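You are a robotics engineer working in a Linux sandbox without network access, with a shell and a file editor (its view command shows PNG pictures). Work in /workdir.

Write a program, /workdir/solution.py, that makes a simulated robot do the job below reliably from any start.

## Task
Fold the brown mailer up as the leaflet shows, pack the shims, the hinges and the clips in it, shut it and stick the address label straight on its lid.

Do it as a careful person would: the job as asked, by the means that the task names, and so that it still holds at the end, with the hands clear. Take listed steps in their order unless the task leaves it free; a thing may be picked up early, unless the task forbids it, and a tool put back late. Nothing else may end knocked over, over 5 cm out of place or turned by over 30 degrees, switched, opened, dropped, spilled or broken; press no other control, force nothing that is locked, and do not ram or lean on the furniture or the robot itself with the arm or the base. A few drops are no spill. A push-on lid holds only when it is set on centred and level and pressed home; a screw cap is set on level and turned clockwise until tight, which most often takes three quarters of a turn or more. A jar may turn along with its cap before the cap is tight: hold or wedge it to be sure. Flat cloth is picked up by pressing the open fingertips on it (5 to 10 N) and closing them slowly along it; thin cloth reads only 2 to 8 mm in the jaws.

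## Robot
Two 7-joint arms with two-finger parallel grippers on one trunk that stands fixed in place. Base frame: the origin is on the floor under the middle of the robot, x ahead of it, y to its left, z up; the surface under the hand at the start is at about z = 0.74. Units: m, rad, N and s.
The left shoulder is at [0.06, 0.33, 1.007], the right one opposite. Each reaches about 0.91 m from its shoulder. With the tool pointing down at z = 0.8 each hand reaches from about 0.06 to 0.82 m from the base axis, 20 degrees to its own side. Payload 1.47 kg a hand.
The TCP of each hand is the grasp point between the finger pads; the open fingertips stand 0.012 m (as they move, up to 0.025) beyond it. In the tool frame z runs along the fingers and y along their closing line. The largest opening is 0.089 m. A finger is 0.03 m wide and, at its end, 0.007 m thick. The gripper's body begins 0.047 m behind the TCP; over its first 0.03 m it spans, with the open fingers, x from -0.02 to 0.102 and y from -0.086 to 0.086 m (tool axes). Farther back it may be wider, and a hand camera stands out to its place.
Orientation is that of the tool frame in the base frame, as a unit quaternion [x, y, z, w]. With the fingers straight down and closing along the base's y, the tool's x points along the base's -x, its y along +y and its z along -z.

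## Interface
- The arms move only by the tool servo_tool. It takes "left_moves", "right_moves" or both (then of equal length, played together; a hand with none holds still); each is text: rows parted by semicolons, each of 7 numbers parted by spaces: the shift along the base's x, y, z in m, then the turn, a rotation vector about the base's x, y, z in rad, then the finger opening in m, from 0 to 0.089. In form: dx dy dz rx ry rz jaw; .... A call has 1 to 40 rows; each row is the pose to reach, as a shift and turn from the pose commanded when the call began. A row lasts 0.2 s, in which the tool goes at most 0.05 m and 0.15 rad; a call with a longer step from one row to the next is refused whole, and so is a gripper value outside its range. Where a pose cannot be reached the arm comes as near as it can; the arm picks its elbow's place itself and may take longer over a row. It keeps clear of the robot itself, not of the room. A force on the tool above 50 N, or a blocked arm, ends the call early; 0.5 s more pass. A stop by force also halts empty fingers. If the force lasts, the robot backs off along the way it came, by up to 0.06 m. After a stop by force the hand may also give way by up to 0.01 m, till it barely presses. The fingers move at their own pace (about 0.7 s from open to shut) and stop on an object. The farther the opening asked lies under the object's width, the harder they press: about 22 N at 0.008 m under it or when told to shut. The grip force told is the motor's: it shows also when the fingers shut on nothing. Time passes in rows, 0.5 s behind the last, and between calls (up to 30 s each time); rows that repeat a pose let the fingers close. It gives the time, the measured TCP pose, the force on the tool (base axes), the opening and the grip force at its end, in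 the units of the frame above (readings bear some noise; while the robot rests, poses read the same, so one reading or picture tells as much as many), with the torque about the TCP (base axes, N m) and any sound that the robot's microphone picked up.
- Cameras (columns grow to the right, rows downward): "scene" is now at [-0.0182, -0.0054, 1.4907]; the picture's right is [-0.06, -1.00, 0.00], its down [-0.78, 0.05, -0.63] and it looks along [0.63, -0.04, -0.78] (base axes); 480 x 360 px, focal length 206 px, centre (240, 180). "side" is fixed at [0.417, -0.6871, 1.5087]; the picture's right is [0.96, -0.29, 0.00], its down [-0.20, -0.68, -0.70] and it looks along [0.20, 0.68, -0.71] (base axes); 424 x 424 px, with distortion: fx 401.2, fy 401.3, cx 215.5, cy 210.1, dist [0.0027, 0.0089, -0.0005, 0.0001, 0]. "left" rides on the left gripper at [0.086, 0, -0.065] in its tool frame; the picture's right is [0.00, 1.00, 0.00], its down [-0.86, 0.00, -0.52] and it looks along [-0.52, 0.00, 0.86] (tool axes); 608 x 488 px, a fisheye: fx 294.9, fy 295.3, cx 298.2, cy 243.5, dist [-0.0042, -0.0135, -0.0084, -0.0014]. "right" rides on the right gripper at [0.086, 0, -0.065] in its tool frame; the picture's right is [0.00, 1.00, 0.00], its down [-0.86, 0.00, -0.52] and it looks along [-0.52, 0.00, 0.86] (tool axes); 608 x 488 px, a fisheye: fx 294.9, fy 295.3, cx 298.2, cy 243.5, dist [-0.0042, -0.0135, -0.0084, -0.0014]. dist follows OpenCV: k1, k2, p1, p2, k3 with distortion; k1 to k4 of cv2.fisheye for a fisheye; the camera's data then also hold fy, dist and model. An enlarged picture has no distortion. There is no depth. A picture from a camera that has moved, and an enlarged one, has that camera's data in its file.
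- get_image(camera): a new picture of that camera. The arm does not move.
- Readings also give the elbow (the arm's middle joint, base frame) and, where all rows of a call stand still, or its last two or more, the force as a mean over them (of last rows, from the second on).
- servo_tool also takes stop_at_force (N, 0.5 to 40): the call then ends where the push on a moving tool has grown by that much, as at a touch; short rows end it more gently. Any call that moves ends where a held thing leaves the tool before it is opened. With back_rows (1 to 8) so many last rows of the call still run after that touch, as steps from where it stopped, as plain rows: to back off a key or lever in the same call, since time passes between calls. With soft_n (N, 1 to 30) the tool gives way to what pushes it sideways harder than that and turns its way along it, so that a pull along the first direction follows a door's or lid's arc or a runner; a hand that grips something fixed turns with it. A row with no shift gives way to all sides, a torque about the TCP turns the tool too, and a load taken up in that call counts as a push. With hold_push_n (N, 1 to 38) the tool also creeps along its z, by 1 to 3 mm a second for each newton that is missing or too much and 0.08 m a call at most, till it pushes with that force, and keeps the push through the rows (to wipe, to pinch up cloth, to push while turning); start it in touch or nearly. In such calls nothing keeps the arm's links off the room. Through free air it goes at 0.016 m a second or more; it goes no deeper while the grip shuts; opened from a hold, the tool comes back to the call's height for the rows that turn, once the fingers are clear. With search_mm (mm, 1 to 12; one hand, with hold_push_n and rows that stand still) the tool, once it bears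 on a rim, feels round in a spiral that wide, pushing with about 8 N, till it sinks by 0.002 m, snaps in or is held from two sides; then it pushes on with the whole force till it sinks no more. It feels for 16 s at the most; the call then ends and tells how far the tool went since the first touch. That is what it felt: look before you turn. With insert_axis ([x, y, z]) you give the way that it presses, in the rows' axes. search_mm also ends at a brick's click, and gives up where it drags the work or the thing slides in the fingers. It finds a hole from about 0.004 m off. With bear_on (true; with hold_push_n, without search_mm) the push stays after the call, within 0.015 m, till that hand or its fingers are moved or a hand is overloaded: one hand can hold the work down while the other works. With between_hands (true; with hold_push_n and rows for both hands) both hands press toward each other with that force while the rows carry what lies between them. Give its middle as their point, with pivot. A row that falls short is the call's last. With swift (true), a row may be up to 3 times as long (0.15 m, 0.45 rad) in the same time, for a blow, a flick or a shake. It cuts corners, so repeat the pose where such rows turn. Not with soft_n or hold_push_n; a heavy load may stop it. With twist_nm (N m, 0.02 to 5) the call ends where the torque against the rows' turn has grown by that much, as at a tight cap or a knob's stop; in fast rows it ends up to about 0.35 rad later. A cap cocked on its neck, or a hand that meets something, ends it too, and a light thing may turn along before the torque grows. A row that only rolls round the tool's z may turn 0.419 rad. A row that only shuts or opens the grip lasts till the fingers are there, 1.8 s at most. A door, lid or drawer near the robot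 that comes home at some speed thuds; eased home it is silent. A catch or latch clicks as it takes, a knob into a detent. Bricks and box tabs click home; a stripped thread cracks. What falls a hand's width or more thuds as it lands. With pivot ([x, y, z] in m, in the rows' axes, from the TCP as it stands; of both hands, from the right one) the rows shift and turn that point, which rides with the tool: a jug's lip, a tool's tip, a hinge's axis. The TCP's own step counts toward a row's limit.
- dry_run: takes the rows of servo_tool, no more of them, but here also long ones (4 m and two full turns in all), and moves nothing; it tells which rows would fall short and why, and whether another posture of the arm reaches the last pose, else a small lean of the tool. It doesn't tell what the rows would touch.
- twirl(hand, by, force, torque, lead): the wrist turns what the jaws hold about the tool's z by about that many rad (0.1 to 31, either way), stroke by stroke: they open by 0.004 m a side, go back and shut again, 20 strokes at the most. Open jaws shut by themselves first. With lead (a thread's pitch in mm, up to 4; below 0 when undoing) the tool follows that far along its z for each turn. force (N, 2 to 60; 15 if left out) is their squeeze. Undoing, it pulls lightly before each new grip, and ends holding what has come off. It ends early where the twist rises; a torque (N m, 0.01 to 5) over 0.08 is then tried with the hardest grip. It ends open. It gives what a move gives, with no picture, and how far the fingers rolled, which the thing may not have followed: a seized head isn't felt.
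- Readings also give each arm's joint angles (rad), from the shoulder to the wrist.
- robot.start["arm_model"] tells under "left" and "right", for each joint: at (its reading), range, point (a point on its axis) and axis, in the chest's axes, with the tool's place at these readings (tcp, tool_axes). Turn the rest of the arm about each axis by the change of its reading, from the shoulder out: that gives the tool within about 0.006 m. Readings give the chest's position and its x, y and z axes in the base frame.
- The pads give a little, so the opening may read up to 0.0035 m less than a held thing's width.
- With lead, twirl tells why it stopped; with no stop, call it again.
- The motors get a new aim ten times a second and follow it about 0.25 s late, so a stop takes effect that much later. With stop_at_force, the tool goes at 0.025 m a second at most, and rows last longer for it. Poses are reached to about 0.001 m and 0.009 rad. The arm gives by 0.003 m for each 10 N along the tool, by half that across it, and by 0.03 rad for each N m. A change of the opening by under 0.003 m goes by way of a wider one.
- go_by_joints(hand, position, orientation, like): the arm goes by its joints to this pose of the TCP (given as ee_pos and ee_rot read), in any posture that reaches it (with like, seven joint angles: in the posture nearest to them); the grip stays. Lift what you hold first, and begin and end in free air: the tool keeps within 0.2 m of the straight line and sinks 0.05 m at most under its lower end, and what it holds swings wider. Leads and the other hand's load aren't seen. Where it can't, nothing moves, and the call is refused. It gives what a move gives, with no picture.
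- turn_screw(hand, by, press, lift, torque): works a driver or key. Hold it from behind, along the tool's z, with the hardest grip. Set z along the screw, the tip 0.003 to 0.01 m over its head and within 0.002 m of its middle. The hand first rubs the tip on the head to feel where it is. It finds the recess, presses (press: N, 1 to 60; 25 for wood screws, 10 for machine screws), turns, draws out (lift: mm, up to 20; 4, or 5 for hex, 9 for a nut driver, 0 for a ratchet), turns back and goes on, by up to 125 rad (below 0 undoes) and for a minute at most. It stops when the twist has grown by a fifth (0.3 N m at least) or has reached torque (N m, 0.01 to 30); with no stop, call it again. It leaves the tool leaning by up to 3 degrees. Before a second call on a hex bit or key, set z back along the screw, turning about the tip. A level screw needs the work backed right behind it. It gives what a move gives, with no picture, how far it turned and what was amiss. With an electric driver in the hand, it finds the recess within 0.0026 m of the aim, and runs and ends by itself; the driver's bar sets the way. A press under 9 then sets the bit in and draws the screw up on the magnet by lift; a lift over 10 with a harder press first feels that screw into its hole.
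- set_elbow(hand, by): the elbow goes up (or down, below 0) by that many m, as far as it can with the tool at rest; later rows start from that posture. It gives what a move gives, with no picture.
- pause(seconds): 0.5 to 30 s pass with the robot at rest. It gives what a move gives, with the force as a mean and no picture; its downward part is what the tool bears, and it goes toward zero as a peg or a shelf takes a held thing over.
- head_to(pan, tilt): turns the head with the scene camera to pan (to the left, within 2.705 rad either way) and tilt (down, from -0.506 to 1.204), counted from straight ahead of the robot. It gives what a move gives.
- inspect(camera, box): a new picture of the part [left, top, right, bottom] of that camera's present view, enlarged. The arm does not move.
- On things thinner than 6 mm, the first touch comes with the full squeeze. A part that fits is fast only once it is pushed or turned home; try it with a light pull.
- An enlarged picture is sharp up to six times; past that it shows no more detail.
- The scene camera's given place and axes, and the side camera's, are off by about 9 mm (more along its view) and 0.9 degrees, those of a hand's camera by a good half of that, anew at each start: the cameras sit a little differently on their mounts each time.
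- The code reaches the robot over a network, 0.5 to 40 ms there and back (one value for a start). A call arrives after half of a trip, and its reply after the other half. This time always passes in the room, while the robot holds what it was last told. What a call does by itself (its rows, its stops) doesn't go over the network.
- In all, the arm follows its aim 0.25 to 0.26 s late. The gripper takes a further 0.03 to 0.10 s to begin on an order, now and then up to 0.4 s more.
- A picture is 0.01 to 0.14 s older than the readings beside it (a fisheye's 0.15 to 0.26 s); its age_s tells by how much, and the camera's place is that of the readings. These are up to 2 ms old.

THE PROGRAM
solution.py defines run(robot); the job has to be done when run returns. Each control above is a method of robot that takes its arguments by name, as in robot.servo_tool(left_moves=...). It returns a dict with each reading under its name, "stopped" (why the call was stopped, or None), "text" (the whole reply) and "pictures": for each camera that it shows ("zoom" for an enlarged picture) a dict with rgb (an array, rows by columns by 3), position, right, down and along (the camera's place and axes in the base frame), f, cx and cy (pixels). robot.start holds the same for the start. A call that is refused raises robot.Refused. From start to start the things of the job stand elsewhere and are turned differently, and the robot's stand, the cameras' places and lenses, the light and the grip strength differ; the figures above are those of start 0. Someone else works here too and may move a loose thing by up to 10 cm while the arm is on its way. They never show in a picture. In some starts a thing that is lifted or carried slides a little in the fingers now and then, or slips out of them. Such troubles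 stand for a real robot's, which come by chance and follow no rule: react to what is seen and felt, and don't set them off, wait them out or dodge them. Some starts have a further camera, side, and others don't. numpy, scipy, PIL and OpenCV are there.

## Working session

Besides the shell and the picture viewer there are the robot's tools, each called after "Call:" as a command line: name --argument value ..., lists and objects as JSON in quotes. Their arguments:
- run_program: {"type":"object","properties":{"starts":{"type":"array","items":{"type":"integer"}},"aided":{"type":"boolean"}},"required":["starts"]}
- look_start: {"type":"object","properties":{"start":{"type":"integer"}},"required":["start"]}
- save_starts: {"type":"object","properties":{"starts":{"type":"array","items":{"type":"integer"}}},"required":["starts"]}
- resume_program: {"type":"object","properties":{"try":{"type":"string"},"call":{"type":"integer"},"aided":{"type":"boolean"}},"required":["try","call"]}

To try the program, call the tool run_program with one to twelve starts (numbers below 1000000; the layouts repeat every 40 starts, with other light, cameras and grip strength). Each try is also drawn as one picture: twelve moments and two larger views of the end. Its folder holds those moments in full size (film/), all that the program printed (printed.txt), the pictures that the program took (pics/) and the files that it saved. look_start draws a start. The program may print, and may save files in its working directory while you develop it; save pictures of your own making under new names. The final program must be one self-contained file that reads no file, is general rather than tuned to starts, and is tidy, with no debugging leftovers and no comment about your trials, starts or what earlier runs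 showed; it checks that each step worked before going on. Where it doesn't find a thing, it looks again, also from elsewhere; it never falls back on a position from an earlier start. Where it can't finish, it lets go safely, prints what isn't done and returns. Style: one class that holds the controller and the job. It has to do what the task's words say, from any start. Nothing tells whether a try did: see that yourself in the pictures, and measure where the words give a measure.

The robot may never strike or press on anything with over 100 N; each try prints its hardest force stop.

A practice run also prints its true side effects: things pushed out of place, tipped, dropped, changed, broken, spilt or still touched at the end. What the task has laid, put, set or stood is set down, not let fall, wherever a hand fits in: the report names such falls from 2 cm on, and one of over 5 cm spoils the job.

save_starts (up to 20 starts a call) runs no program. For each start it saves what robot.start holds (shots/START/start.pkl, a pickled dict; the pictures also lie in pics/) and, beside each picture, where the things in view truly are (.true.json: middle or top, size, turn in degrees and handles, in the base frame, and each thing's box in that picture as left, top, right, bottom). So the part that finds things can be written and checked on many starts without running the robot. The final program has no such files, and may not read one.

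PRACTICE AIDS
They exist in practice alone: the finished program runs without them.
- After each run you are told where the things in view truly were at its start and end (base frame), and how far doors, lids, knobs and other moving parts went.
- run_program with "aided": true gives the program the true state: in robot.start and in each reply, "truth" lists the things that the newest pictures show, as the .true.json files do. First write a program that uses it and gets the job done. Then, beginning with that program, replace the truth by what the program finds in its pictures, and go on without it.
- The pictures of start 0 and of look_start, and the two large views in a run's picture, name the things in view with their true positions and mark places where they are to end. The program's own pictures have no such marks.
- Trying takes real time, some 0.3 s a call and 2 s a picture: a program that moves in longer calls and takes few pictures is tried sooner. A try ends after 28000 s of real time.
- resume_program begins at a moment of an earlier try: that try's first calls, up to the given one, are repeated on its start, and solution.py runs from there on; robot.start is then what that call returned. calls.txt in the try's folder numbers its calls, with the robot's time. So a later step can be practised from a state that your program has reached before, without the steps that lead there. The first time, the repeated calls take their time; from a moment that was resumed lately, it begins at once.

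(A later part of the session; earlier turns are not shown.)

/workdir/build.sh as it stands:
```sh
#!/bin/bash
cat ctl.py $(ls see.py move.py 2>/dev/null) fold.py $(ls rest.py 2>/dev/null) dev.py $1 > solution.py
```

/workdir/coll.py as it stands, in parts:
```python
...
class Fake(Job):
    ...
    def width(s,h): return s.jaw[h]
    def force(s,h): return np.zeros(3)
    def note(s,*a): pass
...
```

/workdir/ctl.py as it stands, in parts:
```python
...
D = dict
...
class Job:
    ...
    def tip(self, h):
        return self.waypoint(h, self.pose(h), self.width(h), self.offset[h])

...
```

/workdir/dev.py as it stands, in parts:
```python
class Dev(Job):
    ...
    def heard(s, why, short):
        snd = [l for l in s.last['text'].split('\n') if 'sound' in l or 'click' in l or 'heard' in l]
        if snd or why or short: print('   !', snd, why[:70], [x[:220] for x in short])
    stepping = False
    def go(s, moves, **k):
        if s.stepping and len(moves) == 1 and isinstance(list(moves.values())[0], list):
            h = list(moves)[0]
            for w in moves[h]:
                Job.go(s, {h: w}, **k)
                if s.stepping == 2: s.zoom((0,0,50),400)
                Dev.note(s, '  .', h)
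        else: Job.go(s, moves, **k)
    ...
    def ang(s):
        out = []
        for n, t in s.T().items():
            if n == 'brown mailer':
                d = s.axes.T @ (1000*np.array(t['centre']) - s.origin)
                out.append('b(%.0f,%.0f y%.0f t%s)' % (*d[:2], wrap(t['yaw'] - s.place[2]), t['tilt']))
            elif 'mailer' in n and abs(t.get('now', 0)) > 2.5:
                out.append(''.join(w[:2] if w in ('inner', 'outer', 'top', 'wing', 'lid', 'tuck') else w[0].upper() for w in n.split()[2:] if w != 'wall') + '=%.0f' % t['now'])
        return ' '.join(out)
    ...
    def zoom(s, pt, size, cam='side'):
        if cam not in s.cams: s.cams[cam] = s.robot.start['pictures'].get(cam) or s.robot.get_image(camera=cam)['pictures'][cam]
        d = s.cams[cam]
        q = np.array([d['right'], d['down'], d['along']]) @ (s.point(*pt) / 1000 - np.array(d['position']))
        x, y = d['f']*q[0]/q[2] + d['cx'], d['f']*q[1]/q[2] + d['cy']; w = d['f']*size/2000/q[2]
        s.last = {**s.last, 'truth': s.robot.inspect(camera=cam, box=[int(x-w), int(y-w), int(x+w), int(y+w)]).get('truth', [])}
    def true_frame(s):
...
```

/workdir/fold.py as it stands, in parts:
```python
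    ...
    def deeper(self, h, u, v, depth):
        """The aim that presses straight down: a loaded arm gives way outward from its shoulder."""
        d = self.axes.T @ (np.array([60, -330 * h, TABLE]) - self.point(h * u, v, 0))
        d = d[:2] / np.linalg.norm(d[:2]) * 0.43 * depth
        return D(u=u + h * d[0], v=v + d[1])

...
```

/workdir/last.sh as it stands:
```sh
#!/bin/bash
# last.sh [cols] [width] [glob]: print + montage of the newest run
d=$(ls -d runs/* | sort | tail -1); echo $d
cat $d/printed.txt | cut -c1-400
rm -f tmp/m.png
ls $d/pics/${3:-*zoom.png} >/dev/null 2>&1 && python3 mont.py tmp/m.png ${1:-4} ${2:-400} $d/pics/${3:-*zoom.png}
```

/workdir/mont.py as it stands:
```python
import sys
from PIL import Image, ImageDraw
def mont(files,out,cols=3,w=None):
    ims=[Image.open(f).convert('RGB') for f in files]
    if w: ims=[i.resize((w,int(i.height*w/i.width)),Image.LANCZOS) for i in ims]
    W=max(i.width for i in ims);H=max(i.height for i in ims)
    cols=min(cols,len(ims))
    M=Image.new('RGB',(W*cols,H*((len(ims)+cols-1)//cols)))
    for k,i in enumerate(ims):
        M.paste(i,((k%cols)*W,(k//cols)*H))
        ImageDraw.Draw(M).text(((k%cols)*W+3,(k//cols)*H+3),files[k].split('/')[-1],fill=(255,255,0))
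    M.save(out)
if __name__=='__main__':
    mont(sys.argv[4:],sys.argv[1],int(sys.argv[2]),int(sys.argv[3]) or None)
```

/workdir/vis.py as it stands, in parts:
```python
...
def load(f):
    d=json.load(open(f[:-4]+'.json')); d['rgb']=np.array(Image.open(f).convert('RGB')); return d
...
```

Call:
resume_program --try "049_start0" --call 122 --aided true

```text
start 0: the program ran to its end; ended at 208 s after 12 calls; force stops 0; side effects: parcel left front ear is still touched; parcel left back ear is still touched; picture: runs/050_start0/film.png
truly, at the start (base frame, m): brown mailer middle [0.518, -0.03, 0.741], turned -86.0 degrees; shims middle [0.638, 0.327, 0.748], turned 102.0 degrees; brown mailer inside top [0.522, -0.029, 0.743], turned -86.0 degrees; hinges middle [0.754, 0.154, 0.748], turned -61.0 degrees; clips middle [0.505, 0.257, 0.748], turned -161.0 degrees; address label middle [0.646, -0.402, 0.815], turned -117.0 degrees; brown mailer left inner wall middle [0.501, 0.182, 0.741], turned to 0.0 degrees (shut 90.0, open 0.0); brown mailer left wall top middle [0.504, 0.144, 0.741], turned to 0.0 degrees (shut 90.0, open 0.0); brown mailer left outer wall middle [0.507, 0.104, 0.741], turned to -0.0 degrees (shut 90.0, open 0.0); brown mailer left front ear middle [0.419, 0.083, 0.741], turned to -0.0 degrees (shut 90.0, open 0.0); brown mailer right front ear middle [0.437, -0.156, 0.741], turned to -0.0 degrees (shut 90.0, open 0.0); brown mailer left back ear middle [0.598, 0.096, 0.741], turned to 0.0 degrees (shut 90.0, open 0.0); brown mailer right outer wall middle [0.528, -0.164, 0.741], turned to -0.0 degrees (shut 90.0, open 0.0); brown mailer right wall top middle [0.531, -0.203, 0.741], turned to 0.0 degrees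 (shut 90.0, open 0.0); brown mailer front wall middle [0.427, -0.037, 0.741], turned to 0.0 degrees (shut 90.0, open 0.0); brown mailer right inner wall middle [0.534, -0.242, 0.741], turned to 0.0 degrees (shut 90.0, open 0.0)
truly, at the end (base frame, m): brown mailer middle [0.494, 0.03, 0.741], turned -92.0 degrees; shims middle [0.619, 0.471, 0.748], turned 180.0 degrees; brown mailer inside top [0.498, 0.03, 0.743], turned -92.0 degrees; hinges middle [0.638, 0.371, 0.748], turned 0.0 degrees; clips middle [0.47, 0.47, 0.748], turned -178.0 degrees; address label middle [0.646, -0.402, 0.815], turned -117.0 degrees; brown mailer left back ear middle [0.527, 0.123, 0.776], turned to 91.7 degrees (shut 90.0, open 0.0); brown mailer left front ear middle [0.465, 0.125, 0.776], turned to 91.9 degrees (shut 90.0, open 0.0); brown mailer left outer wall middle [0.498, 0.165, 0.742], turned to 0.5 degrees (shut 90.0, open 0.0); brown mailer left wall top middle [0.499, 0.204, 0.742], turned to -0.2 degrees (shut 90.0, open 0.0); brown mailer left lid wing middle [0.55, 0.142, 0.867], turned to -1.0 degrees (shut 90.0, open 0.0); brown mailer back wall middle [0.548, 0.028, 0.778], turned to 91.2 degrees (shut 90.0, open 0.0); brown mailer front wall middle [0.437, 0.032, 0.777], turned to 89.0 degrees (shut 90.0, open 0.0); brown mailer right lid wing middle [0.543, -0.085, 0.867], turned to -1.3 degrees (shut 90.0, open 0.0); brown mailer left inner wall middle [0.5, 0.243, 0.742], turned to 0.1 degrees (shut 90.0, open 0.0); brown mailer right wall top middle [0.491, -0.065, 0.815], turned to 69.2 degrees (shut 90.0, open 0.0)
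truly, parts that move: brown mailer left inner wall turns from 90 (shut) to 0 (open) degrees: 0 at the start, 0 to 0.1 on the way, 0.1 at the end; brown mailer left wall top turns from 90 (shut) to 0 (open) degrees: 0 at the start, -0.2 to 0 on the way, -0.2 at the end; brown mailer left outer wall turns from 90 (shut) to 0 (open) degrees: -0 at the start, -0 to 0.8 on the way, 0.5 at the end; brown mailer left front ear turns from 90 (shut) to 0 (open) degrees: -0 at the start, -0 to 92.7 on the way, 91.9 at the end; brown mailer right front ear turns from 90 (shut) to 0 (open) degrees: -0 at the start, -0 to 90 on the way, 89.5 at the end; brown mailer left back ear turns from 90 (shut) to 0 (open) degrees: 0 at the start, 0 to 92.6 on the way, 91.7 at the end; brown mailer right outer wall turns from 90 (shut) to 0 (open) degrees: -0 at the start, -0 to 90.3 on the way, 89.9 at the end; brown mailer right wall top turns from 90 (shut) to 0 (open) degrees: 0 at the start, 0 to 99 on the way, 69.2 at the end
roll w9.3 g18 t200 r 91.4 1.0 9.9 -180 0 7 F[9, -1, 6] J[-0.9, 0.7, -1.9] b(-4,1 y0 t0) Rou=90 Rin=111 RFE=90 LBE=92 LFE=92 Rto=69 B=91
roll w9.3 g18 t201 r 91.4 1.0 9.9 -180 1 7 F[12, -4, 15] J[-0.9, 0.7, -1.9] b(-4,1 y0 t0) Rou=90 Rin=111 RFE=90 LBE=92 LFE=93 Rto=70 B=91
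roll w9.3 g18 t202 r 91.3 1.1 9.8 -180 0 7 F[15, -5, 23] J[-0.9, 0.7, -1.9] b(-4,1 y0 t0) Rou=90 Rin=110 RFE=90 LBE=92 LFE=93 Rto=70 B=91
roll w9.3 g18 t203 r 91.1 1.1 9.3 -180 0 7 F[16, -7, 31] J[-0.9, 0.7, -1.9] b(-4,1 y0 t0) Rou=90 Rin=110 RFE=90 LBE=92 LFE=93 Rto=70 B=91
roll w9.3 g18 t204 r 91.1 1.1 9.3 -180 0 7 F[9, 1, 3] J[-0.9, 0.7, -1.9] b(-4,1 y0 t0) Rou=90 Rin=110 RFE=90 LBE=93 LFE=93 Rto=70 B=91
roll w19.9 g0 t206 r 80.6 -0.6 11.1 -181 -0 7 F[0, 0, 0] J[-0.9, 0.7, -1.9] b(-3,1 y0 t0) Rin=110 Rou=90 RFE=90 LBE=92 LFE=92 Rto=69 F=89
roll w19.9 g0 t207 r 84.0 -1.6 100.8 -181 -0 7 F[-1, 0, 0] J[-0.7, 0.9, -2.1] b(-3,1 y0 t0) LBE=92 LFE=92 Rto=69 Rin=110 Rou=90 RFE=90
```

```bash
cd /workdir && ./last.sh 2 700 | tail -1; grep -rl "sound\|click" runs/*/printed.txt | head; grep -h "click\|sound" runs/*/printed.txt | sort | uniq -c | head
```

```text
roll w19.9 g0 t207 r 84.0 -1.6 100.8 -181 -0 7 F[-1, 0, 0] J[-0.7, 0.9, -2.1] b(-3,1 y0 t0) LBE=92 LFE=92 Rto=69 Rin=110 Rou=90 RFE=90
```

View /workdir/tmp/m.png

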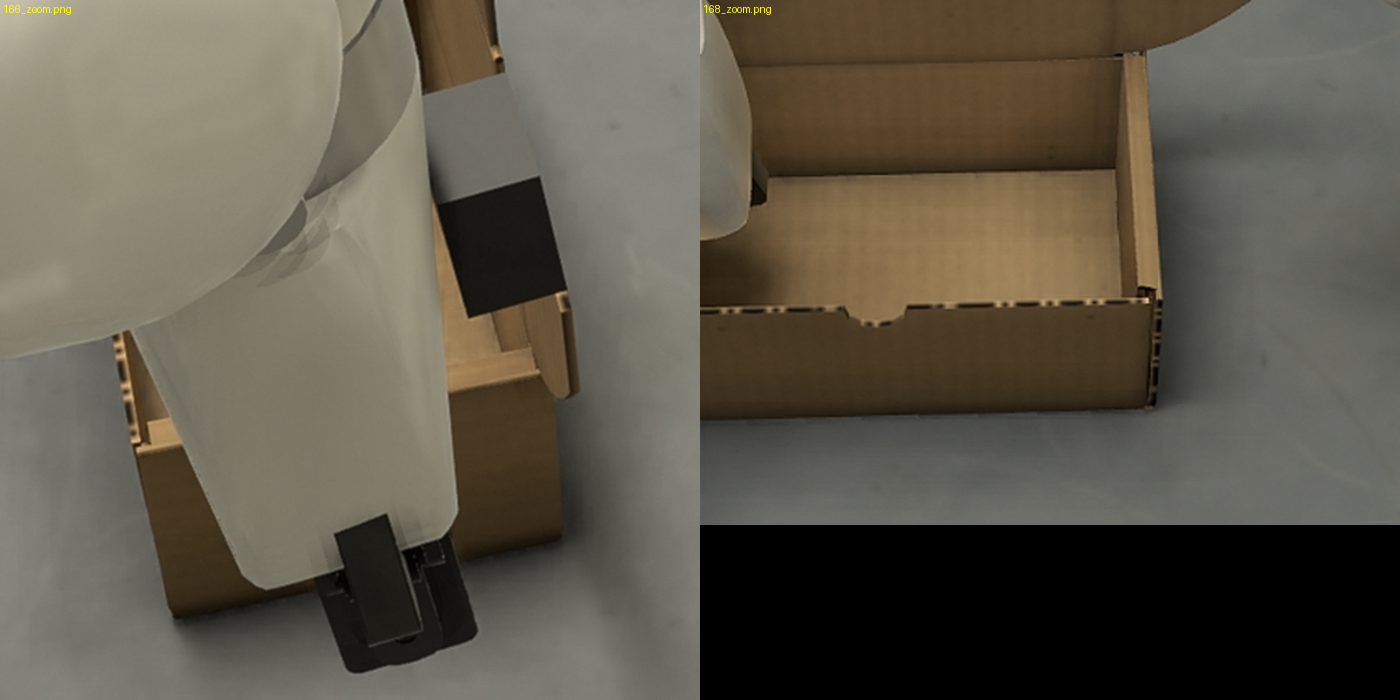

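```bash
cd /workdir && tail -7 runs/050_start0/calls.txt; cat > e2.py <<'E'
def run(robot):
    s=Dev(robot); s.true_frame(); h=R
    s.go({h: [D(u=93,v=0,z=100,w=0,oy=0,lv=0), D(z=84)]})
    for z in (78,74,70,66,62,58):
        s.go({h: D(s.deeper(h,93,0,78-z),z=z)}, rest=1, speed=4)
        s.note('top', h)
    s.go({h:[D(z=90),D(u=250,z=130)]})
    s.note('off')
    s.zoom((60,0,30),120,'scene')
E
./build.sh e2.py
```

```text
128 205.9 s servo_tool
129 207.2 s servo_tool
130 208.3 s servo_tool
131 208.3 s get_image
132 208.4 s inspect
133 208.4 s get_image
134 208.4 s inspect
```

Call:
resume_program --try "050_start0" --call 129 --aided true

```text
start 0: the program ran to its end; ended at 216 s after 10 calls; force stops 0; side effects: parcel left front ear is still touched; parcel left back ear is still touched; picture: runs/051_start0/film.png
truly, at the start (base frame, m): brown mailer middle [0.518, -0.03, 0.741], turned -86.0 degrees; shims middle [0.638, 0.327, 0.748], turned 102.0 degrees; brown mailer inside top [0.522, -0.029, 0.743], turned -86.0 degrees; hinges middle [0.754, 0.154, 0.748], turned -61.0 degrees; clips middle [0.505, 0.257, 0.748], turned -161.0 degrees; address label middle [0.646, -0.402, 0.815], turned -117.0 degrees; brown mailer left inner wall middle [0.501, 0.182, 0.741], turned to 0.0 degrees (shut 90.0, open 0.0); brown mailer left wall top middle [0.504, 0.144, 0.741], turned to 0.0 degrees (shut 90.0, open 0.0); brown mailer left outer wall middle [0.507, 0.104, 0.741], turned to -0.0 degrees (shut 90.0, open 0.0); brown mailer left front ear middle [0.419, 0.083, 0.741], turned to -0.0 degrees (shut 90.0, open 0.0); brown mailer right front ear middle [0.437, -0.156, 0.741], turned to -0.0 degrees (shut 90.0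, open 0.0); brown mailer left back ear middle [0.598, 0.096, 0.741], turned to 0.0 degrees (shut 90.0, open 0.0); brown mailer right outer wall middle [0.528, -0.164, 0.741], turned to -0.0 degrees (shut 90.0, open 0.0); brown mailer right wall top middle [0.531, -0.203, 0.741], turned to 0.0 degrees (shut 90.0, open 0.0); brown mailer front wall middle [0.427, -0.037, 0.741], turned to 0.0 degrees (shut 90.0, open 0.0); brown mailer right inner wall middle [0.534, -0.242, 0.741], turned to 0.0 degrees (shut 90.0, open 0.0)
truly, at the end (base frame, m): brown mailer middle [0.494, 0.03, 0.741], turned -92.0 degrees; shims middle [0.619, 0.471, 0.748], turned 180.0 degrees; brown mailer inside top [0.498, 0.03, 0.743], turned -92.0 degrees; hinges middle [0.638, 0.371, 0.748], turned 0.0 degrees; clips middle [0.47, 0.47, 0.748], turned -178.0 degrees; address label middle [0.646, -0.402, 0.815], turned -117.0 degrees; brown mailer left back ear middle [0.527, 0.123, 0.776], turned to 91.6 degrees (shut 90.0, open 0.0); brown mailer left front ear middle [0.465, 0.125, 0.776], turned to 91.6 degrees (shut 90.0, open 0.0); brown mailer left outer wall middle [0.498, 0.164, 0.742], turned to 0.5 degrees (shut 90.0, open 0.0); brown mailer left wall top middle [0.499, 0.204, 0.742], turned to -0.2 degrees (shut 90.0, open 0.0); brown mailer left lid wing middle [0.552, 0.142, 0.867], turned to -1.0 degrees (shut 90.0, open 0.0); brown mailer back wall middle [0.549, 0.028, 0.778], turned to 91.1 degrees (shut 90.0, open 0.0); brown mailer front wall middle [0.438, 0.031, 0.777], turned to 89.2 degrees (shut 90.0, open 0.0); brown mailer left inner wall middle [0.5, 0.242, 0.742], turned to 0.1 degrees (shut 90.0, open 0.0); brown mailer lid middle [0.548, 0.028, 0.867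], turned to -1.5 degrees (shut 90.0, open 0.0); brown mailer right lid wing middle [0.545, -0.085, 0.867], turned to -1.2 degrees (shut 90.0, open 0.0)
truly, parts that move: brown mailer left inner wall turns from 90 (shut) to 0 (open) degrees: 0 at the start, 0 to 0.1 on the way, 0.1 at the end; brown mailer left wall top turns from 90 (shut) to 0 (open) degrees: 0 at the start, -0.2 to 0 on the way, -0.2 at the end; brown mailer left outer wall turns from 90 (shut) to 0 (open) degrees: -0 at the start, -0 to 0.8 on the way, 0.5 at the end; brown mailer left front ear turns from 90 (shut) to 0 (open) degrees: -0 at the start, -0 to 92.7 on the way, 91.6 at the end; brown mailer right front ear turns from 90 (shut) to 0 (open) degrees: -0 at the start, -0 to 89.6 on the way, 89.4 at the end; brown mailer left back ear turns from 90 (shut) to 0 (open) degrees: 0 at the start, 0 to 92.6 on the way, 91.6 at the end; brown mailer right outer wall turns from 90 (shut) to 0 (open) degrees: -0 at the start, -0 to 90 on the way, 88.4 at the end; brown mailer right wall top turns from 90 (shut) to 0 (open) degrees: 0 at the start, 0 to 78.2 on the way, 78.2 at the end
top t209 r 93.6 -0.2 77.5 -181 0 -0 F[0, 0, -1] J[-0.7, 1.0, -2.1] b(1,0 y0 t0) Rto=69 LBE=92 LFE=92 Rin=107 Rou=90 RFE=90 B=91
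top t210 r 93.5 0.4 76.7 -181 0 0 F[1, 0, 3] J[-0.7, 1.0, -2.1] b(1,0 y0 t0) Rto=73 LBE=92 LFE=92 Rin=80 Rou=89 RFE=89 B=91
top t211 r 92.9 0.2 76.2 -181 -0 0 F[1, 1, 10] J[-0.7, 1.0, -2.1] b(1,0 y0 t0) Rto=77 LBE=92 LFE=92 Rin=74 Rou=89 RFE=89 B=91
top t212 r 92.9 0.2 75.9 -181 -0 0 F[2, 0, 19] J[-0.7, 1.0, -2.1] b(1,0 y0 t0) Rto=77 LBE=92 LFE=92 Rin=73 Rou=89 RFE=89
top t214 r 92.9 0.2 75.7 -181 -0 1 F[2, 1, 24] J[-0.7, 0.9, -2.1] b(1,0 y0 t0) Rto=78 LBE=92 LFE=92 Rin=72 Rou=88 RFE=89
top t215 r 93.2 0.0 75.6 -181 -0 1 F[3, 3, 32] J[-0.7, 0.9, -2.1] b(1,0 y0 t0) Rto=78 LBE=92 LFE=92 Rin=71 Rou=88 RFE=89
off t216  b(1,0 y0 t0) LBE=92 LFE=92 B=91 F=89
```

```bash
cd /workdir && python3 -c "
import json,glob
seen={}
for f in glob.glob('shots/*/pics/*.true.json'):
    d=json.load(open(f))
    for t in (d if isinstance(d,list) else d.get('things',d)):
        if t['name'] not in seen: seen[t['name']]=t
for n,t in sorted(seen.items()): print({k:v for k,v in t.items() if k not in('box','centre','yaw')})
" | cut -c1-260; ./last.sh 1 700 >/dev/null
```

```text
{'name': 'address label', 'size': [0.09, 0.07, 0.0], 'tilt': 0, 'foot_top_z': [0.815, 0.816]}
{'name': 'brown mailer', 'size': [0.196, 0.111, 0.003], 'tilt': 0, 'foot_top_z': [0.74, 0.743]}
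{'name': 'brown mailer back wall', 'moves': 'turns', 'axis': [-0.01, -1.0, 0.0], 'pivot': [0.485, 0.035, 0.741], 'now': -0.0, 'shut_open': [90.0, 0.0]}
{'name': 'brown mailer front wall', 'moves': 'turns', 'axis': [-0.17, 0.99, 0.0], 'pivot': [0.504, 0.02, 0.741], 'now': 0.0, 'shut_open': [90.0, 0.0]}
{'name': 'brown mailer inside', 'top': [0.563, 0.03, 0.743], 'size': [0.152, 0.084]}
{'name': 'brown mailer left back ear', 'handles': [[0.621, 0.18, 0.741]], 'moves': 'turns', 'axis': [0.99, 0.17, 0.0], 'pivot': [0.634, 0.138, 0.741], 'now': 0.0, 'shut_open': [90.0, 0.0]}
{'name': 'brown mailer left front ear', 'handles': [[0.451, 0.151, 0.741]], 'moves': 'turns', 'axis': [0.99, 0.17, 0.0], 'pivot': [0.452, 0.107, 0.741], 'now': -0.0, 'shut_open': [90.0, 0.0]}
{'name': 'brown mailer left inner wall', 'handles': [[0.519, 0.266, 0.741]], 'moves': 'turns', 'axis': [0.99, 0.17, 0.0], 'pivot': [0.529, 0.204, 0.741], 'now': 0.0, 'shut_open': [90.0, 0.0]}
{'name': 'brown mailer left lid wing', 'handles': [[0.576, 0.09, 0.741]], 'moves': 'turns', 'axis': [0.52, 0.85, 0.0], 'pivot': [0.617, 0.051, 0.741], 'now': 0.0, 'shut_open': [90.0, 0.0]}
{'name': 'brown mailer left outer wall', 'moves': 'turns', 'axis': [0.99, 0.17, 0.0], 'pivot': [0.542, 0.126, 0.741], 'now': -0.0, 'shut_open': [90.0, 0.0]}
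{'name': 'brown mailer left wall top', 'moves': 'turns', 'axis': [0.99, 0.17, 0.0], 'pivot': [0.53, 0.197, 0.741], 'now': 0.0, 'shut_open': [90.0, 0.0]}
{'name': 'brown mailer lid', 'moves': 'turns', 'axis': [-0.01, -1.0, 0.0], 'pivot': [0.557, 0.035, 0.741], 'now': -0.0, 'shut_open': [90.0, 0.0]}
{'name': 'brown mailer right back ear', 'handles': [[0.514, -0.104, 0.741]], 'moves': 'turns', 'axis': [-1.0, 0.01, 0.0], 'pivot': [0.521, -0.06, 0.741], 'now': 0.0, 'shut_open': [90.0, 0.0]}
{'name': 'brown mailer right front ear', 'handles': [[0.497, -0.122, 0.741]], 'moves': 'turns', 'axis': [-0.99, -0.17, 0.0], 'pivot': [0.484, -0.08, 0.741], 'now': -0.0, 'shut_open': [90.0, 0.0]}
{'name': 'brown mailer right inner wall', 'handles': [[0.599, -0.208, 0.741]], 'moves': 'turns', 'axis': [-0.99, -0.17, 0.0], 'pivot': [0.589, -0.145, 0.741], 'now': 0.0, 'shut_open': [90.0, 0.0]}
{'name': 'brown mailer right lid wing', 'handles': [[0.619, -0.108, 0.741]], 'moves': 'turns', 'axis': [-1.0, 0.01, 0.0], 'pivot': [0.608, -0.053, 0.741], 'now': 0.0, 'shut_open': [90.0, 0.0]}
{'name': 'brown mailer right outer wall', 'moves': 'turns', 'axis': [-0.99, -0.17, 0.0], 'pivot': [0.575, -0.068, 0.741], 'now': -0.0, 'shut_open': [90.0, 0.0]}
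{'name': 'brown mailer right wall top', 'moves': 'turns', 'axis': [-0.99, -0.17, 0.0], 'pivot': [0.588, -0.139, 0.741], 'now': 0.0, 'shut_open': [90.0, 0.0]}
{'name': 'brown mailer tuck flap', 'handles': [[0.732, -0.221, 0.741]], 'moves': 'turns', 'axis': [-0.31, -0.95, 0.0], 'pivot': [0.677, -0.204, 0.741], 'now': -0.0, 'shut_open': [90.0, 0.0]}
{'name': 'clips', 'size': [0.095, 0.052, 0.016], 'tilt': 0, 'foot_top_z': [0.74, 0.756]}
{'name': 'hinges', 'size': [0.1, 0.05, 0.016], 'tilt': 0, 'foot_top_z': [0.74, 0.756]}
{'name': 'label feeder', 'size': [0.12, 0.118, 0.075], 'tilt': 0, 'foot_top_z': [0.74, 0.815]}
{'name': 'shims', 'size': [0.11, 0.054, 0.016], 'tilt': 0, 'foot_top_z': [0.74, 0.756]}
```

View /workdir/tmp/m.png

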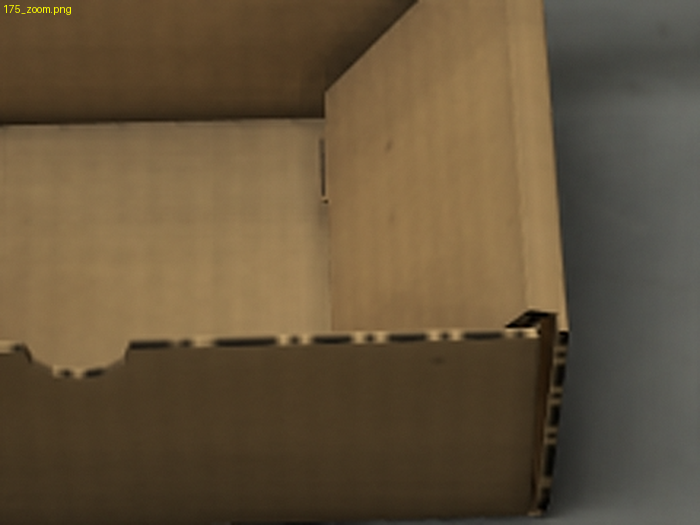

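```bash
cd /workdir && cat > e2.py <<'E'
def run(robot):
    s=Dev(robot); s.true_frame(); h=R
    at = lambda u, z, w: D(u=u, v=0, z=z, w=w, lu=0, oy=0)
    s.jaw[h]=0
    u=s.tip(h)[0]
    for way in [at(u, 10, 12), at(u,7,12), at(u,4,12), at(u,1,12), at(u-1,1,15), at(u,1,11), at(u,1,8), at(u,1,0), at(u,8,12), at(u-3,10,20),{},{}]:
        s.go({h: way}, rest=2, speed=5)
        T=s.T()
        s.note('w%.1f g%.0f %s' % (s.width(h), s.last['right_gripper_force'], [T.get('brown mailer right '+k,{}).get('now') for k in ('outer wall','wall top','inner wall')]), h)
E
./build.sh e2.py; sed -i "s/ if w in ('inner'/ if w in ('inner'/" dev.py
```

```text
(no output)
```

Call:
resume_program --try "049_start0" --call 122 --aided true

```text
start 0: the program ran to its end; ended at 213 s after 12 calls; force stops 0; side effects: parcel left front ear is still touched; parcel left back ear is still touched; parcel right side is still touched; picture: runs/052_start0/film.png
truly, at the start (base frame, m): brown mailer middle [0.518, -0.03, 0.741], turned -86.0 degrees; shims middle [0.638, 0.327, 0.748], turned 102.0 degrees; brown mailer inside top [0.522, -0.029, 0.743], turned -86.0 degrees; hinges middle [0.754, 0.154, 0.748], turned -61.0 degrees; clips middle [0.505, 0.257, 0.748], turned -161.0 degrees; address label middle [0.646, -0.402, 0.815], turned -117.0 degrees; brown mailer left inner wall middle [0.501, 0.182, 0.741], turned to 0.0 degrees (shut 90.0, open 0.0); brown mailer left wall top middle [0.504, 0.144, 0.741], turned to 0.0 degrees (shut 90.0, open 0.0); brown mailer left outer wall middle [0.507, 0.104, 0.741], turned to -0.0 degrees (shut 90.0, open 0.0); brown mailer left front ear middle [0.419, 0.083, 0.741], turned to -0.0 degrees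 (shut 90.0, open 0.0); brown mailer right front ear middle [0.437, -0.156, 0.741], turned to -0.0 degrees (shut 90.0, open 0.0); brown mailer left back ear middle [0.598, 0.096, 0.741], turned to 0.0 degrees (shut 90.0, open 0.0); brown mailer right outer wall middle [0.528, -0.164, 0.741], turned to -0.0 degrees (shut 90.0, open 0.0); brown mailer right wall top middle [0.531, -0.203, 0.741], turned to 0.0 degrees (shut 90.0, open 0.0); brown mailer front wall middle [0.427, -0.037, 0.741], turned to 0.0 degrees (shut 90.0, open 0.0); brown mailer right inner wall middle [0.534, -0.242, 0.741], turned to 0.0 degrees (shut 90.0, open 0.0)
truly, at the end (base frame, m): brown mailer middle [0.493, 0.028, 0.742], turned -92.0 degrees; shims middle [0.619, 0.471, 0.748], turned 180.0 degrees; brown mailer inside top [0.497, 0.028, 0.743], turned -92.0 degrees; hinges middle [0.638, 0.371, 0.748], turned 0.0 degrees; clips middle [0.47, 0.47, 0.748], turned -178.0 degrees; address label middle [0.646, -0.402, 0.815], turned -117.0 degrees; brown mailer right inner wall middle [0.491, -0.063, 0.781], turned to 109.5 degrees (shut 90.0, open 0.0); brown mailer right outer wall middle [0.49, -0.07, 0.779], turned to 89.9 degrees (shut 90.0, open 0.0); brown mailer right front ear middle [0.459, -0.065, 0.777], turned to 89.5 degrees (shut 90.0, open 0.0); brown mailer left back ear middle [0.526, 0.122, 0.776], turned to 91.1 degrees (shut 90.0, open 0.0); brown mailer left front ear middle [0.465, 0.124, 0.777], turned to 91.2 degrees (shut 90.0, open 0.0); brown mailer right wall top middle [0.49, -0.066, 0.816], turned to 69.3 degrees (shut 90.0, open 0.0); brown mailer left outer wall middle [0.498, 0.163, 0.742], turned to 0.6 degrees (shut 90.0, open 0.0); brown mailer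 left wall top middle [0.499, 0.202, 0.742], turned to -0.2 degrees (shut 90.0, open 0.0); brown mailer front wall middle [0.437, 0.03, 0.778], turned to 88.9 degrees (shut 90.0, open 0.0); brown mailer back wall middle [0.548, 0.027, 0.778], turned to 91.2 degrees (shut 90.0, open 0.0)
truly, parts that move: brown mailer left inner wall turns from 90 (shut) to 0 (open) degrees: 0 at the start, 0 to 0 on the way, 0 at the end; brown mailer left wall top turns from 90 (shut) to 0 (open) degrees: 0 at the start, -0.2 to 0 on the way, -0.2 at the end; brown mailer left outer wall turns from 90 (shut) to 0 (open) degrees: -0 at the start, -0 to 0.8 on the way, 0.6 at the end; brown mailer left front ear turns from 90 (shut) to 0 (open) degrees: -0 at the start, -0 to 91.2 on the way, 91.2 at the end; brown mailer right front ear turns from 90 (shut) to 0 (open) degrees: -0 at the start, -0 to 89.6 on the way, 89.5 at the end; brown mailer left back ear turns from 90 (shut) to 0 (open) degrees: 0 at the start, 0 to 91.1 on the way, 91.1 at the end; brown mailer right outer wall turns from 90 (shut) to 0 (open) degrees: -0 at the start, -0 to 90 on the way, 89.9 at the end; brown mailer right wall top turns from 90 (shut) to 0 (open) degrees: 0 at the start, 0 to 69.6 on the way, 69.3 at the end
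w12.9 g2 [89.9, 69.2, 109.8] t200 r 92.8 -0.1 11.1 -181 0 7 F[3, 0, 1] J[-0.9, 0.7, -1.9] b(0,0 y0 t0) Rin=110 Rou=90 RFE=90 LBE=91 LFE=91 Rto=69 F=89
w12.9 g2 [89.9, 69.2, 109.7] t202 r 92.9 0.3 10.0 -181 0 7 F[4, -1, 2] J[-0.9, 0.7, -1.9] b(0,0 y0 t0) Rin=110 Rou=90 RFE=90 LBE=91 LFE=91 Rto=69 F=89
w13.9 g3 [89.9, 69.3, 109.6] t203 r 92.7 0.7 8.9 -181 0 7 F[6, -2, 9] J[-0.9, 0.7, -1.9] b(0,0 y0 t0) Rou=90 Rin=110 RFE=90 LBE=91 LFE=91 Rto=69 F=89
w13.9 g3 [89.9, 69.4, 109.5] t204 r 92.6 0.7 8.6 -181 0 7 F[8, -3, 14] J[-0.9, 0.7, -1.9] b(0,0 y0 t0) Rin=110 Rou=90 RFE=90 LBE=91 LFE=91 Rto=69 F=89
w15.1 g2 [89.9, 69.5, 109.4] t205 r 91.9 0.5 8.5 -181 -0 7 F[10, -4, 15] J[-0.9, 0.7, -1.9] b(0,0 y0 t0) Rin=109 Rou=90 RFE=90 LBE=91 LFE=91 Rto=70 F=89
w13.3 g4 [89.9, 69.6, 109.3] t206 r 92.4 0.5 8.3 -180 0 7 F[7, -2, 14] J[-0.9, 0.7, -1.9] b(0,0 y0 t0) Rou=90 Rin=109 RFE=90 LBE=91 LFE=91 Rto=70 F=89
w11.6 g7 [89.9, 69.6, 109.2] t207 r 93.3 0.5 8.4 -180 1 7 F[8, -2, 15] J[-0.9, 0.7, -1.9] b(0,0 y0 t0) Rou=90 Rin=109 RFE=90 LBE=91 LFE=91 Rto=70 F=89
w10.7 g22 [89.9, 69.3, 109.5] t209 r 93.8 0.5 8.4 -180 1 6 F[8, -2, 15] J[-0.9, 0.7, -1.9] b(0,0 y0 t0) Rou=90 Rin=110 RFE=90 LBE=91 LFE=91 Rto=69 F=89
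w13.1 g3 [89.9, 69.3, 109.5] t210 r 92.5 -0.3 8.9 -181 0 6 F[3, 0, 2] J[-0.9, 0.7, -1.9] b(0,0 y0 t0) Rou=90 Rin=110 RFE=90 LBE=91 LFE=91 Rto=69 F=89
w20.4 g1 [89.9, 69.3, 109.5] t211 r 88.7 -0.7 11.4 -181 -0 7 F[2, 0, -1] J[-0.9, 0.7, -1.9] b(0,0 y0 t0) Rin=110 Rou=90 RFE=90 LBE=91 LFE=91 Rto=69 F=89 B=91
w21.1 g2 [89.9, 69.3, 109.5] t212 r 88.6 -0.8 11.1 -181 -0 7 F[3, 0, -1] J[-0.9, 0.7, -1.9] b(0,0 y0 t0) Rin=110 Rou=90 RFE=90 LBE=91 LFE=91 Rto=69 F=89 B=91
w21.1 g1 [89.9, 69.3, 109.5] t213 r 88.6 -0.8 11.1 -181 -0 7 F[3, 0, -1] J[-0.9, 0.7, -1.9] b(0,0 y0 t0) Rin=110 Rou=90 RFE=90 LBE=91 LFE=91 Rto=69 F=89 B=91
```

```bash
cd /workdir && python3 - <<'E'
s=open('dev.py').read()
s=s.replace("""if 'sound' in l or 'click' in l or 'heard' in l]""","""if l.strip() and not l.startswith(('clock','left_','right_','chest','head pan','left joints','right joints','truth'))]""").replace("print('   !', snd,","print('   !', [x[:150] for x in snd],")
open('dev.py','w').write(s)
E
cat > e2.py <<'E'
def run(robot):
    s=Dev(robot); s.true_frame(); h=R
    at = lambda u, z, w: D(u=u, v=0, z=z, w=w, lu=0, oy=w/2)
    def show(t):
        T=s.T(); p=s.tip(h)
        print(t, 't%.1f u%.1f z%.1f w%.1f g%.0f' % (s.last['clock'], p[0], p[2], s.width(h), s.last['right_gripper_force']), np.round(s.force(h)), [T.get('brown mailer right '+k,{}).get('now') for k in ('outer wall','wall top','inner wall')])
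    s.jaw[h]=16
    for way in [at(90,13,0), at(84,12,20), at(84,60,20)]:
        s.go({h: way}, rest=1); show('a')
    for i in range(3):
        s.last=robot.pause(seconds=2); show('p')
    s.go({h: [D(z=90), D(u=95,v=25,w=0,oy=0,lv=0), D(z=82)]}); show('b')
    for z in (80,79,78,77,76,74,72):
        s.go({h: D(z=z)}, speed=1); show('c')
    print(s.last.keys())
E
./build.sh e2.py
```

```text
(no output)
```

Call:
resume_program --try "049_start0" --call 121 --aided true

```text
start 0: the program ran to its end; ended at 217 s after 14 calls; force stops 0; side effects: parcel left front ear is still touched; parcel flap is still touched; parcel left back ear is still touched; parcel right inner is still touched; picture: runs/053_start0/film.png
truly, at the start (base frame, m): brown mailer middle [0.518, -0.03, 0.741], turned -86.0 degrees; shims middle [0.638, 0.327, 0.748], turned 102.0 degrees; brown mailer inside top [0.522, -0.029, 0.743], turned -86.0 degrees; hinges middle [0.754, 0.154, 0.748], turned -61.0 degrees; clips middle [0.505, 0.257, 0.748], turned -161.0 degrees; address label middle [0.646, -0.402, 0.815], turned -117.0 degrees; brown mailer left inner wall middle [0.501, 0.182, 0.741], turned to 0.0 degrees (shut 90.0, open 0.0); brown mailer left wall top middle [0.504, 0.144, 0.741], turned to 0.0 degrees (shut 90.0, open 0.0); brown mailer left outer wall middle [0.507, 0.104, 0.741], turned to -0.0 degrees (shut 90.0, open 0.0); brown mailer left front ear middle [0.419, 0.083, 0.741], turned to -0.0 degrees (shut 90.0, open 0.0); brown mailer right front ear middle [0.437, -0.156, 0.741], turned to -0.0 degrees (shut 90.0, open 0.0); brown mailer left back ear middle [0.598, 0.096, 0.741], turned to 0.0 degrees (shut 90.0, open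 0.0); brown mailer right outer wall middle [0.528, -0.164, 0.741], turned to -0.0 degrees (shut 90.0, open 0.0); brown mailer right wall top middle [0.531, -0.203, 0.741], turned to 0.0 degrees (shut 90.0, open 0.0); brown mailer front wall middle [0.427, -0.037, 0.741], turned to 0.0 degrees (shut 90.0, open 0.0); brown mailer right inner wall middle [0.534, -0.242, 0.741], turned to 0.0 degrees (shut 90.0, open 0.0)
truly, at the end (base frame, m): brown mailer middle [0.496, 0.026, 0.741], turned -91.0 degrees; shims middle [0.619, 0.471, 0.748], turned 180.0 degrees; brown mailer inside top [0.5, 0.026, 0.743], turned -91.0 degrees; hinges middle [0.638, 0.371, 0.748], turned 0.0 degrees; clips middle [0.47, 0.47, 0.748], turned -178.0 degrees; address label middle [0.646, -0.402, 0.815], turned -117.0 degrees; brown mailer left back ear middle [0.526, 0.121, 0.776], turned to 89.8 degrees (shut 90.0, open 0.0); brown mailer left front ear middle [0.465, 0.121, 0.777], turned to 89.5 degrees (shut 90.0, open 0.0); brown mailer right inner wall middle [0.495, -0.081, 0.81], turned to 63.0 degrees (shut 90.0, open 0.0); brown mailer left outer wall middle [0.497, 0.161, 0.742], turned to 0.5 degrees (shut 90.0, open 0.0); brown mailer right lid wing middle [0.56, -0.088, 0.866], turned to -1.3 degrees (shut 90.0, open 0.0); brown mailer right wall top middle [0.494, -0.117, 0.8], turned to 55.3 degrees (shut 90.0, open 0.0); brown mailer right outer wall middle [0.495, -0.095, 0.769], turned to 50.5 degrees (shut 90.0, open 0.0); brown mailer right front ear middle [0.463, -0.069, 0.777], turned to 88.2 degrees (shut 90.0, open 0.0); brown mailer left wall top middle [0.497, 0.2, 0.742], turned to -0.2 degrees (shut 90.0, open 0.0); brown mailer lid middle [0.56, 0.025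, 0.866], turned to -12.7 degrees (shut 90.0, open 0.0)
truly, parts that move: brown mailer left inner wall turns from 90 (shut) to 0 (open) degrees: 0 at the start, 0 to 0 on the way, 0 at the end; brown mailer left wall top turns from 90 (shut) to 0 (open) degrees: 0 at the start, -0.2 to 0 on the way, -0.2 at the end; brown mailer left outer wall turns from 90 (shut) to 0 (open) degrees: -0 at the start, -0 to 0.7 on the way, 0.5 at the end; brown mailer left front ear turns from 90 (shut) to 0 (open) degrees: -0 at the start, -0 to 91.1 on the way, 89.5 at the end; brown mailer right front ear turns from 90 (shut) to 0 (open) degrees: -0 at the start, -0 to 90 on the way, 88.2 at the end; brown mailer left back ear turns from 90 (shut) to 0 (open) degrees: 0 at the start, 0 to 91.1 on the way, 89.8 at the end; brown mailer right outer wall turns from 90 (shut) to 0 (open) degrees: -0 at the start, -0 to 90.3 on the way, 50.5 at the end; brown mailer right wall top turns from 90 (shut) to 0 (open) degrees: 0 at the start, 0 to 99 on the way, 55.3 at the end
a t199.0 u93.8 z11.1 w9.6 g22 [6. 1. 0.] [90.0, 69.4, 110.6]
a t200.7 u84.6 z11.8 w20.4 g0 [ 1. -0. -0.] [89.9, 69.2, 109.7]
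a t201.8 u83.9 z59.1 w20.4 g0 [ 0.  0. -0.] [89.9, 69.2, 109.7]
p t204.3 u83.8 z59.0 w20.4 g0 [-0.  0. -0.] [89.9, 69.3, 109.6]
p t206.8 u83.9 z59.0 w20.4 g0 [-0. -0. -0.] [89.9, 69.3, 109.5]
p t209.3 u83.9 z59.0 w20.4 g0 [-0.  0. -0.] [89.9, 69.3, 109.4]
b t210.9 u95.1 z82.9 w0.1 g16 [ 0. -1.  1.] [89.9, 69.3, 109.3]
c t212.0 u94.7 z80.1 w0.1 g16 [-1. -2.  2.] [51.1, 52.4, 62.4]
c t212.8 u94.8 z79.8 w0.1 g16 [-0. -1.  1.] [51.0, 52.4, 62.4]
c t213.5 u94.7 z77.9 w0.1 g16 [-0. -0.  1.] [50.8, 53.2, 62.4]
c t214.2 u94.7 z77.4 w0.1 g16 [-0. -1.  1.] [50.8, 53.7, 62.4]
c t215.1 u94.5 z75.6 w0.1 g16 [-0. -1.  1.] [50.7, 55.1, 62.7]
c t216.0 u94.8 z75.2 w0.1 g16 [-0. -0.  3.] [50.5, 55.3, 63.0]
c t216.9 u94.8 z75.0 w0.1 g16 [ 2. -3.  5.] [50.5, 55.3, 63.0]
dict_keys(['stopped', 'text', 'clock', 'left_ee_pos', 'left_ee_rot', 'left_ft_force', 'left_moment', 'left_gripper_width', 'left_gripper_force', 'left_joint angles', 'left_elbow', 'right_ee_pos', 'right_ee_rot', 'right_ft_force', 'right_moment', 'right_gripper_width', 'right_gripper_force', 'right_joint angles', 'right_elbow', "right joints allow a turn about the tool's z of", 'chest position', 'chest axes', 'head pan, tilt', 'truth', 'pictures'])
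```

```bash
cd /workdir && cat > e2.py <<'E'
def run(robot):
    s=Dev(robot); s.true_frame(); h=R
    def show(t):
        T=s.T(); p=s.tip(h)
        print(t, 't%.1f u%.1f z%.1f lu%.1f w%.1f g%.0f' % (s.last['clock'], p[0], p[2], p[4], s.width(h), s.last['right_gripper_force']), np.round(s.force(h)), [T.get('brown mailer right '+k,{}).get('now') for k in ('outer wall','wall top','inner wall')])
    s.jaw[h]=16
    s.go({h: D(u=94.5,v=0,z=13,w=0,lu=0,oy=0)}, rest=1); show('a')
    s.go({h: D(w=7.5)}, rest=2); show('b')
    for d in (2,6,10,14,18,21):
        s.go({h: D(s.deeper(h,94.5,0,d),z=9-d)}, speed=3, rest=1); show('c')
    s.go({h: D(w=12)}, rest=2); show('d')
    s.go({h: D(w=0)}, rest=2); show('d')
    s.go({h: D(u=94.5,v=0,z=10)}, rest=2); show('e')
    s.go({h: D(w=25)}, rest=2); show('f')
E
./build.sh e2.py
```

```text
(no output)
```

Call:
resume_program --try "049_start0" --call 121 --aided true

```text
start 0: the program ran to its end; ended at 213 s after 12 calls; force stops 0; side effects: parcel left front ear is still touched; parcel left back ear is still touched; picture: runs/054_start0/film.png
truly, at the start (base frame, m): brown mailer middle [0.518, -0.03, 0.741], turned -86.0 degrees; shims middle [0.638, 0.327, 0.748], turned 102.0 degrees; brown mailer inside top [0.522, -0.029, 0.743], turned -86.0 degrees; hinges middle [0.754, 0.154, 0.748], turned -61.0 degrees; clips middle [0.505, 0.257, 0.748], turned -161.0 degrees; address label middle [0.646, -0.402, 0.815], turned -117.0 degrees; brown mailer left inner wall middle [0.501, 0.182, 0.741], turned to 0.0 degrees (shut 90.0, open 0.0); brown mailer left wall top middle [0.504, 0.144, 0.741], turned to 0.0 degrees (shut 90.0, open 0.0); brown mailer left outer wall middle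 [0.507, 0.104, 0.741], turned to -0.0 degrees (shut 90.0, open 0.0); brown mailer left front ear middle [0.419, 0.083, 0.741], turned to -0.0 degrees (shut 90.0, open 0.0); brown mailer right front ear middle [0.437, -0.156, 0.741], turned to -0.0 degrees (shut 90.0, open 0.0); brown mailer left back ear middle [0.598, 0.096, 0.741], turned to 0.0 degrees (shut 90.0, open 0.0); brown mailer right outer wall middle [0.528, -0.164, 0.741], turned to -0.0 degrees (shut 90.0, open 0.0); brown mailer right wall top middle [0.531, -0.203, 0.741], turned to 0.0 degrees (shut 90.0, open 0.0); brown mailer front wall middle [0.427, -0.037, 0.741], turned to 0.0 degrees (shut 90.0, open 0.0); brown mailer right inner wall middle [0.534, -0.242, 0.741], turned to 0.0 degrees (shut 90.0, open 0.0)
truly, at the end (base frame, m): brown mailer middle [0.493, 0.026, 0.741], turned -92.0 degrees; shims middle [0.619, 0.471, 0.748], turned 180.0 degrees; brown mailer inside top [0.497, 0.026, 0.743], turned -92.0 degrees; hinges middle [0.638, 0.371, 0.748], turned 0.0 degrees; clips middle [0.47, 0.47, 0.748], turned -178.0 degrees; address label middle [0.646, -0.402, 0.815], turned -117.0 degrees; brown mailer right inner wall middle [0.491, -0.065, 0.778], turned to 85.6 degrees (shut 90.0, open 0.0); brown mailer right outer wall middle [0.491, -0.073, 0.778], turned to 89.6 degrees (shut 90.0, open 0.0); brown mailer right front ear middle [0.459, -0.068, 0.777], turned to 89.5 degrees (shut 90.0, open 0.0); brown mailer left back ear middle [0.526, 0.12, 0.776], turned to 90.0 degrees (shut 90.0, open 0.0); brown mailer left front ear middle [0.464, 0.122, 0.777], turned to 90.0 degrees (shut 90.0, open 0.0); brown mailer right wall top middle [0.491, -0.069, 0.813], turned to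 93.8 degrees (shut 90.0, open 0.0); brown mailer left outer wall middle [0.497, 0.16, 0.742], turned to 0.7 degrees (shut 90.0, open 0.0); brown mailer left wall top middle [0.498, 0.2, 0.742], turned to -0.2 degrees (shut 90.0, open 0.0); brown mailer front wall middle [0.437, 0.027, 0.777], turned to 88.9 degrees (shut 90.0, open 0.0); brown mailer left lid wing middle [0.549, 0.138, 0.867], turned to -1.0 degrees (shut 90.0, open 0.0)
truly, parts that move: brown mailer left inner wall turns from 90 (shut) to 0 (open) degrees: 0 at the start, 0 to 0 on the way, 0 at the end; brown mailer left wall top turns from 90 (shut) to 0 (open) degrees: 0 at the start, -0.2 to 0 on the way, -0.2 at the end; brown mailer left outer wall turns from 90 (shut) to 0 (open) degrees: -0 at the start, -0 to 0.8 on the way, 0.7 at the end; brown mailer left front ear turns from 90 (shut) to 0 (open) degrees: -0 at the start, -0 to 90.2 on the way, 90 at the end; brown mailer right front ear turns from 90 (shut) to 0 (open) degrees: -0 at the start, -0 to 89.8 on the way, 89.5 at the end; brown mailer left back ear turns from 90 (shut) to 0 (open) degrees: 0 at the start, 0 to 90.2 on the way, 90 at the end; brown mailer right outer wall turns from 90 (shut) to 0 (open) degrees: -0 at the start, -0 to 90.2 on the way, 89.6 at the end; brown mailer right wall top turns from 90 (shut) to 0 (open) degrees: 0 at the start, 0 to 94.8 on the way, 93.8 at the end
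a t198.5 u95.8 z11.8 lu0.7 w9.7 g16 [ 1.  1. -1.] [90.0, 69.3, 110.8]
b t199.6 u95.7 z12.3 lu0.7 w9.7 g16 [3. 1. 0.] [90.0, 69.2, 110.8]
c t200.9 u95.6 z10.8 lu0.4 w9.7 g16 [ 5. -2.  8.] [90.0, 69.4, 110.6]
c t202.1 u95.5 z10.7 lu0.4 w9.7 g16 [ 5. -1. 16.] [90.0, 69.6, 110.5]
c t203.7 u95.4 z8.8 lu0.2 w9.7 g4 [ 5.  0. 20.] [90.0, 70.0, 110.0]
c t204.8 u95.4 z8.5 lu0.2 w9.7 g4 [ 6.  1. 27.] [89.9, 70.6, 109.5]
   ! ['heard: click, click']  []
c t205.9 u95.4 z6.3 lu0.5 w9.5 g3 [ 4.  3. 28.] [89.8, 89.7, 90.6]
c t207.0 u95.4 z6.1 lu0.4 w9.5 g4 [ 4.  4. 32.] [89.7, 91.5, 88.9]
d t208.7 u93.8 z5.9 lu-0.1 w12.8 g1 [ 1.  4. 32.] [90.2, 93.0, 87.3]
d t210.0 u95.2 z5.6 lu0.3 w9.0 g22 [ 4.  3. 34.] [89.7, 94.8, 85.6]
e t211.1 u95.1 z8.0 lu0.9 w9.0 g22 [-0.  1. -2.] [89.7, 94.8, 85.6]
f t213.1 u94.3 z9.5 lu0.5 w24.3 g0 [-0. -0. -0.] [89.6, 93.8, 85.6]
```

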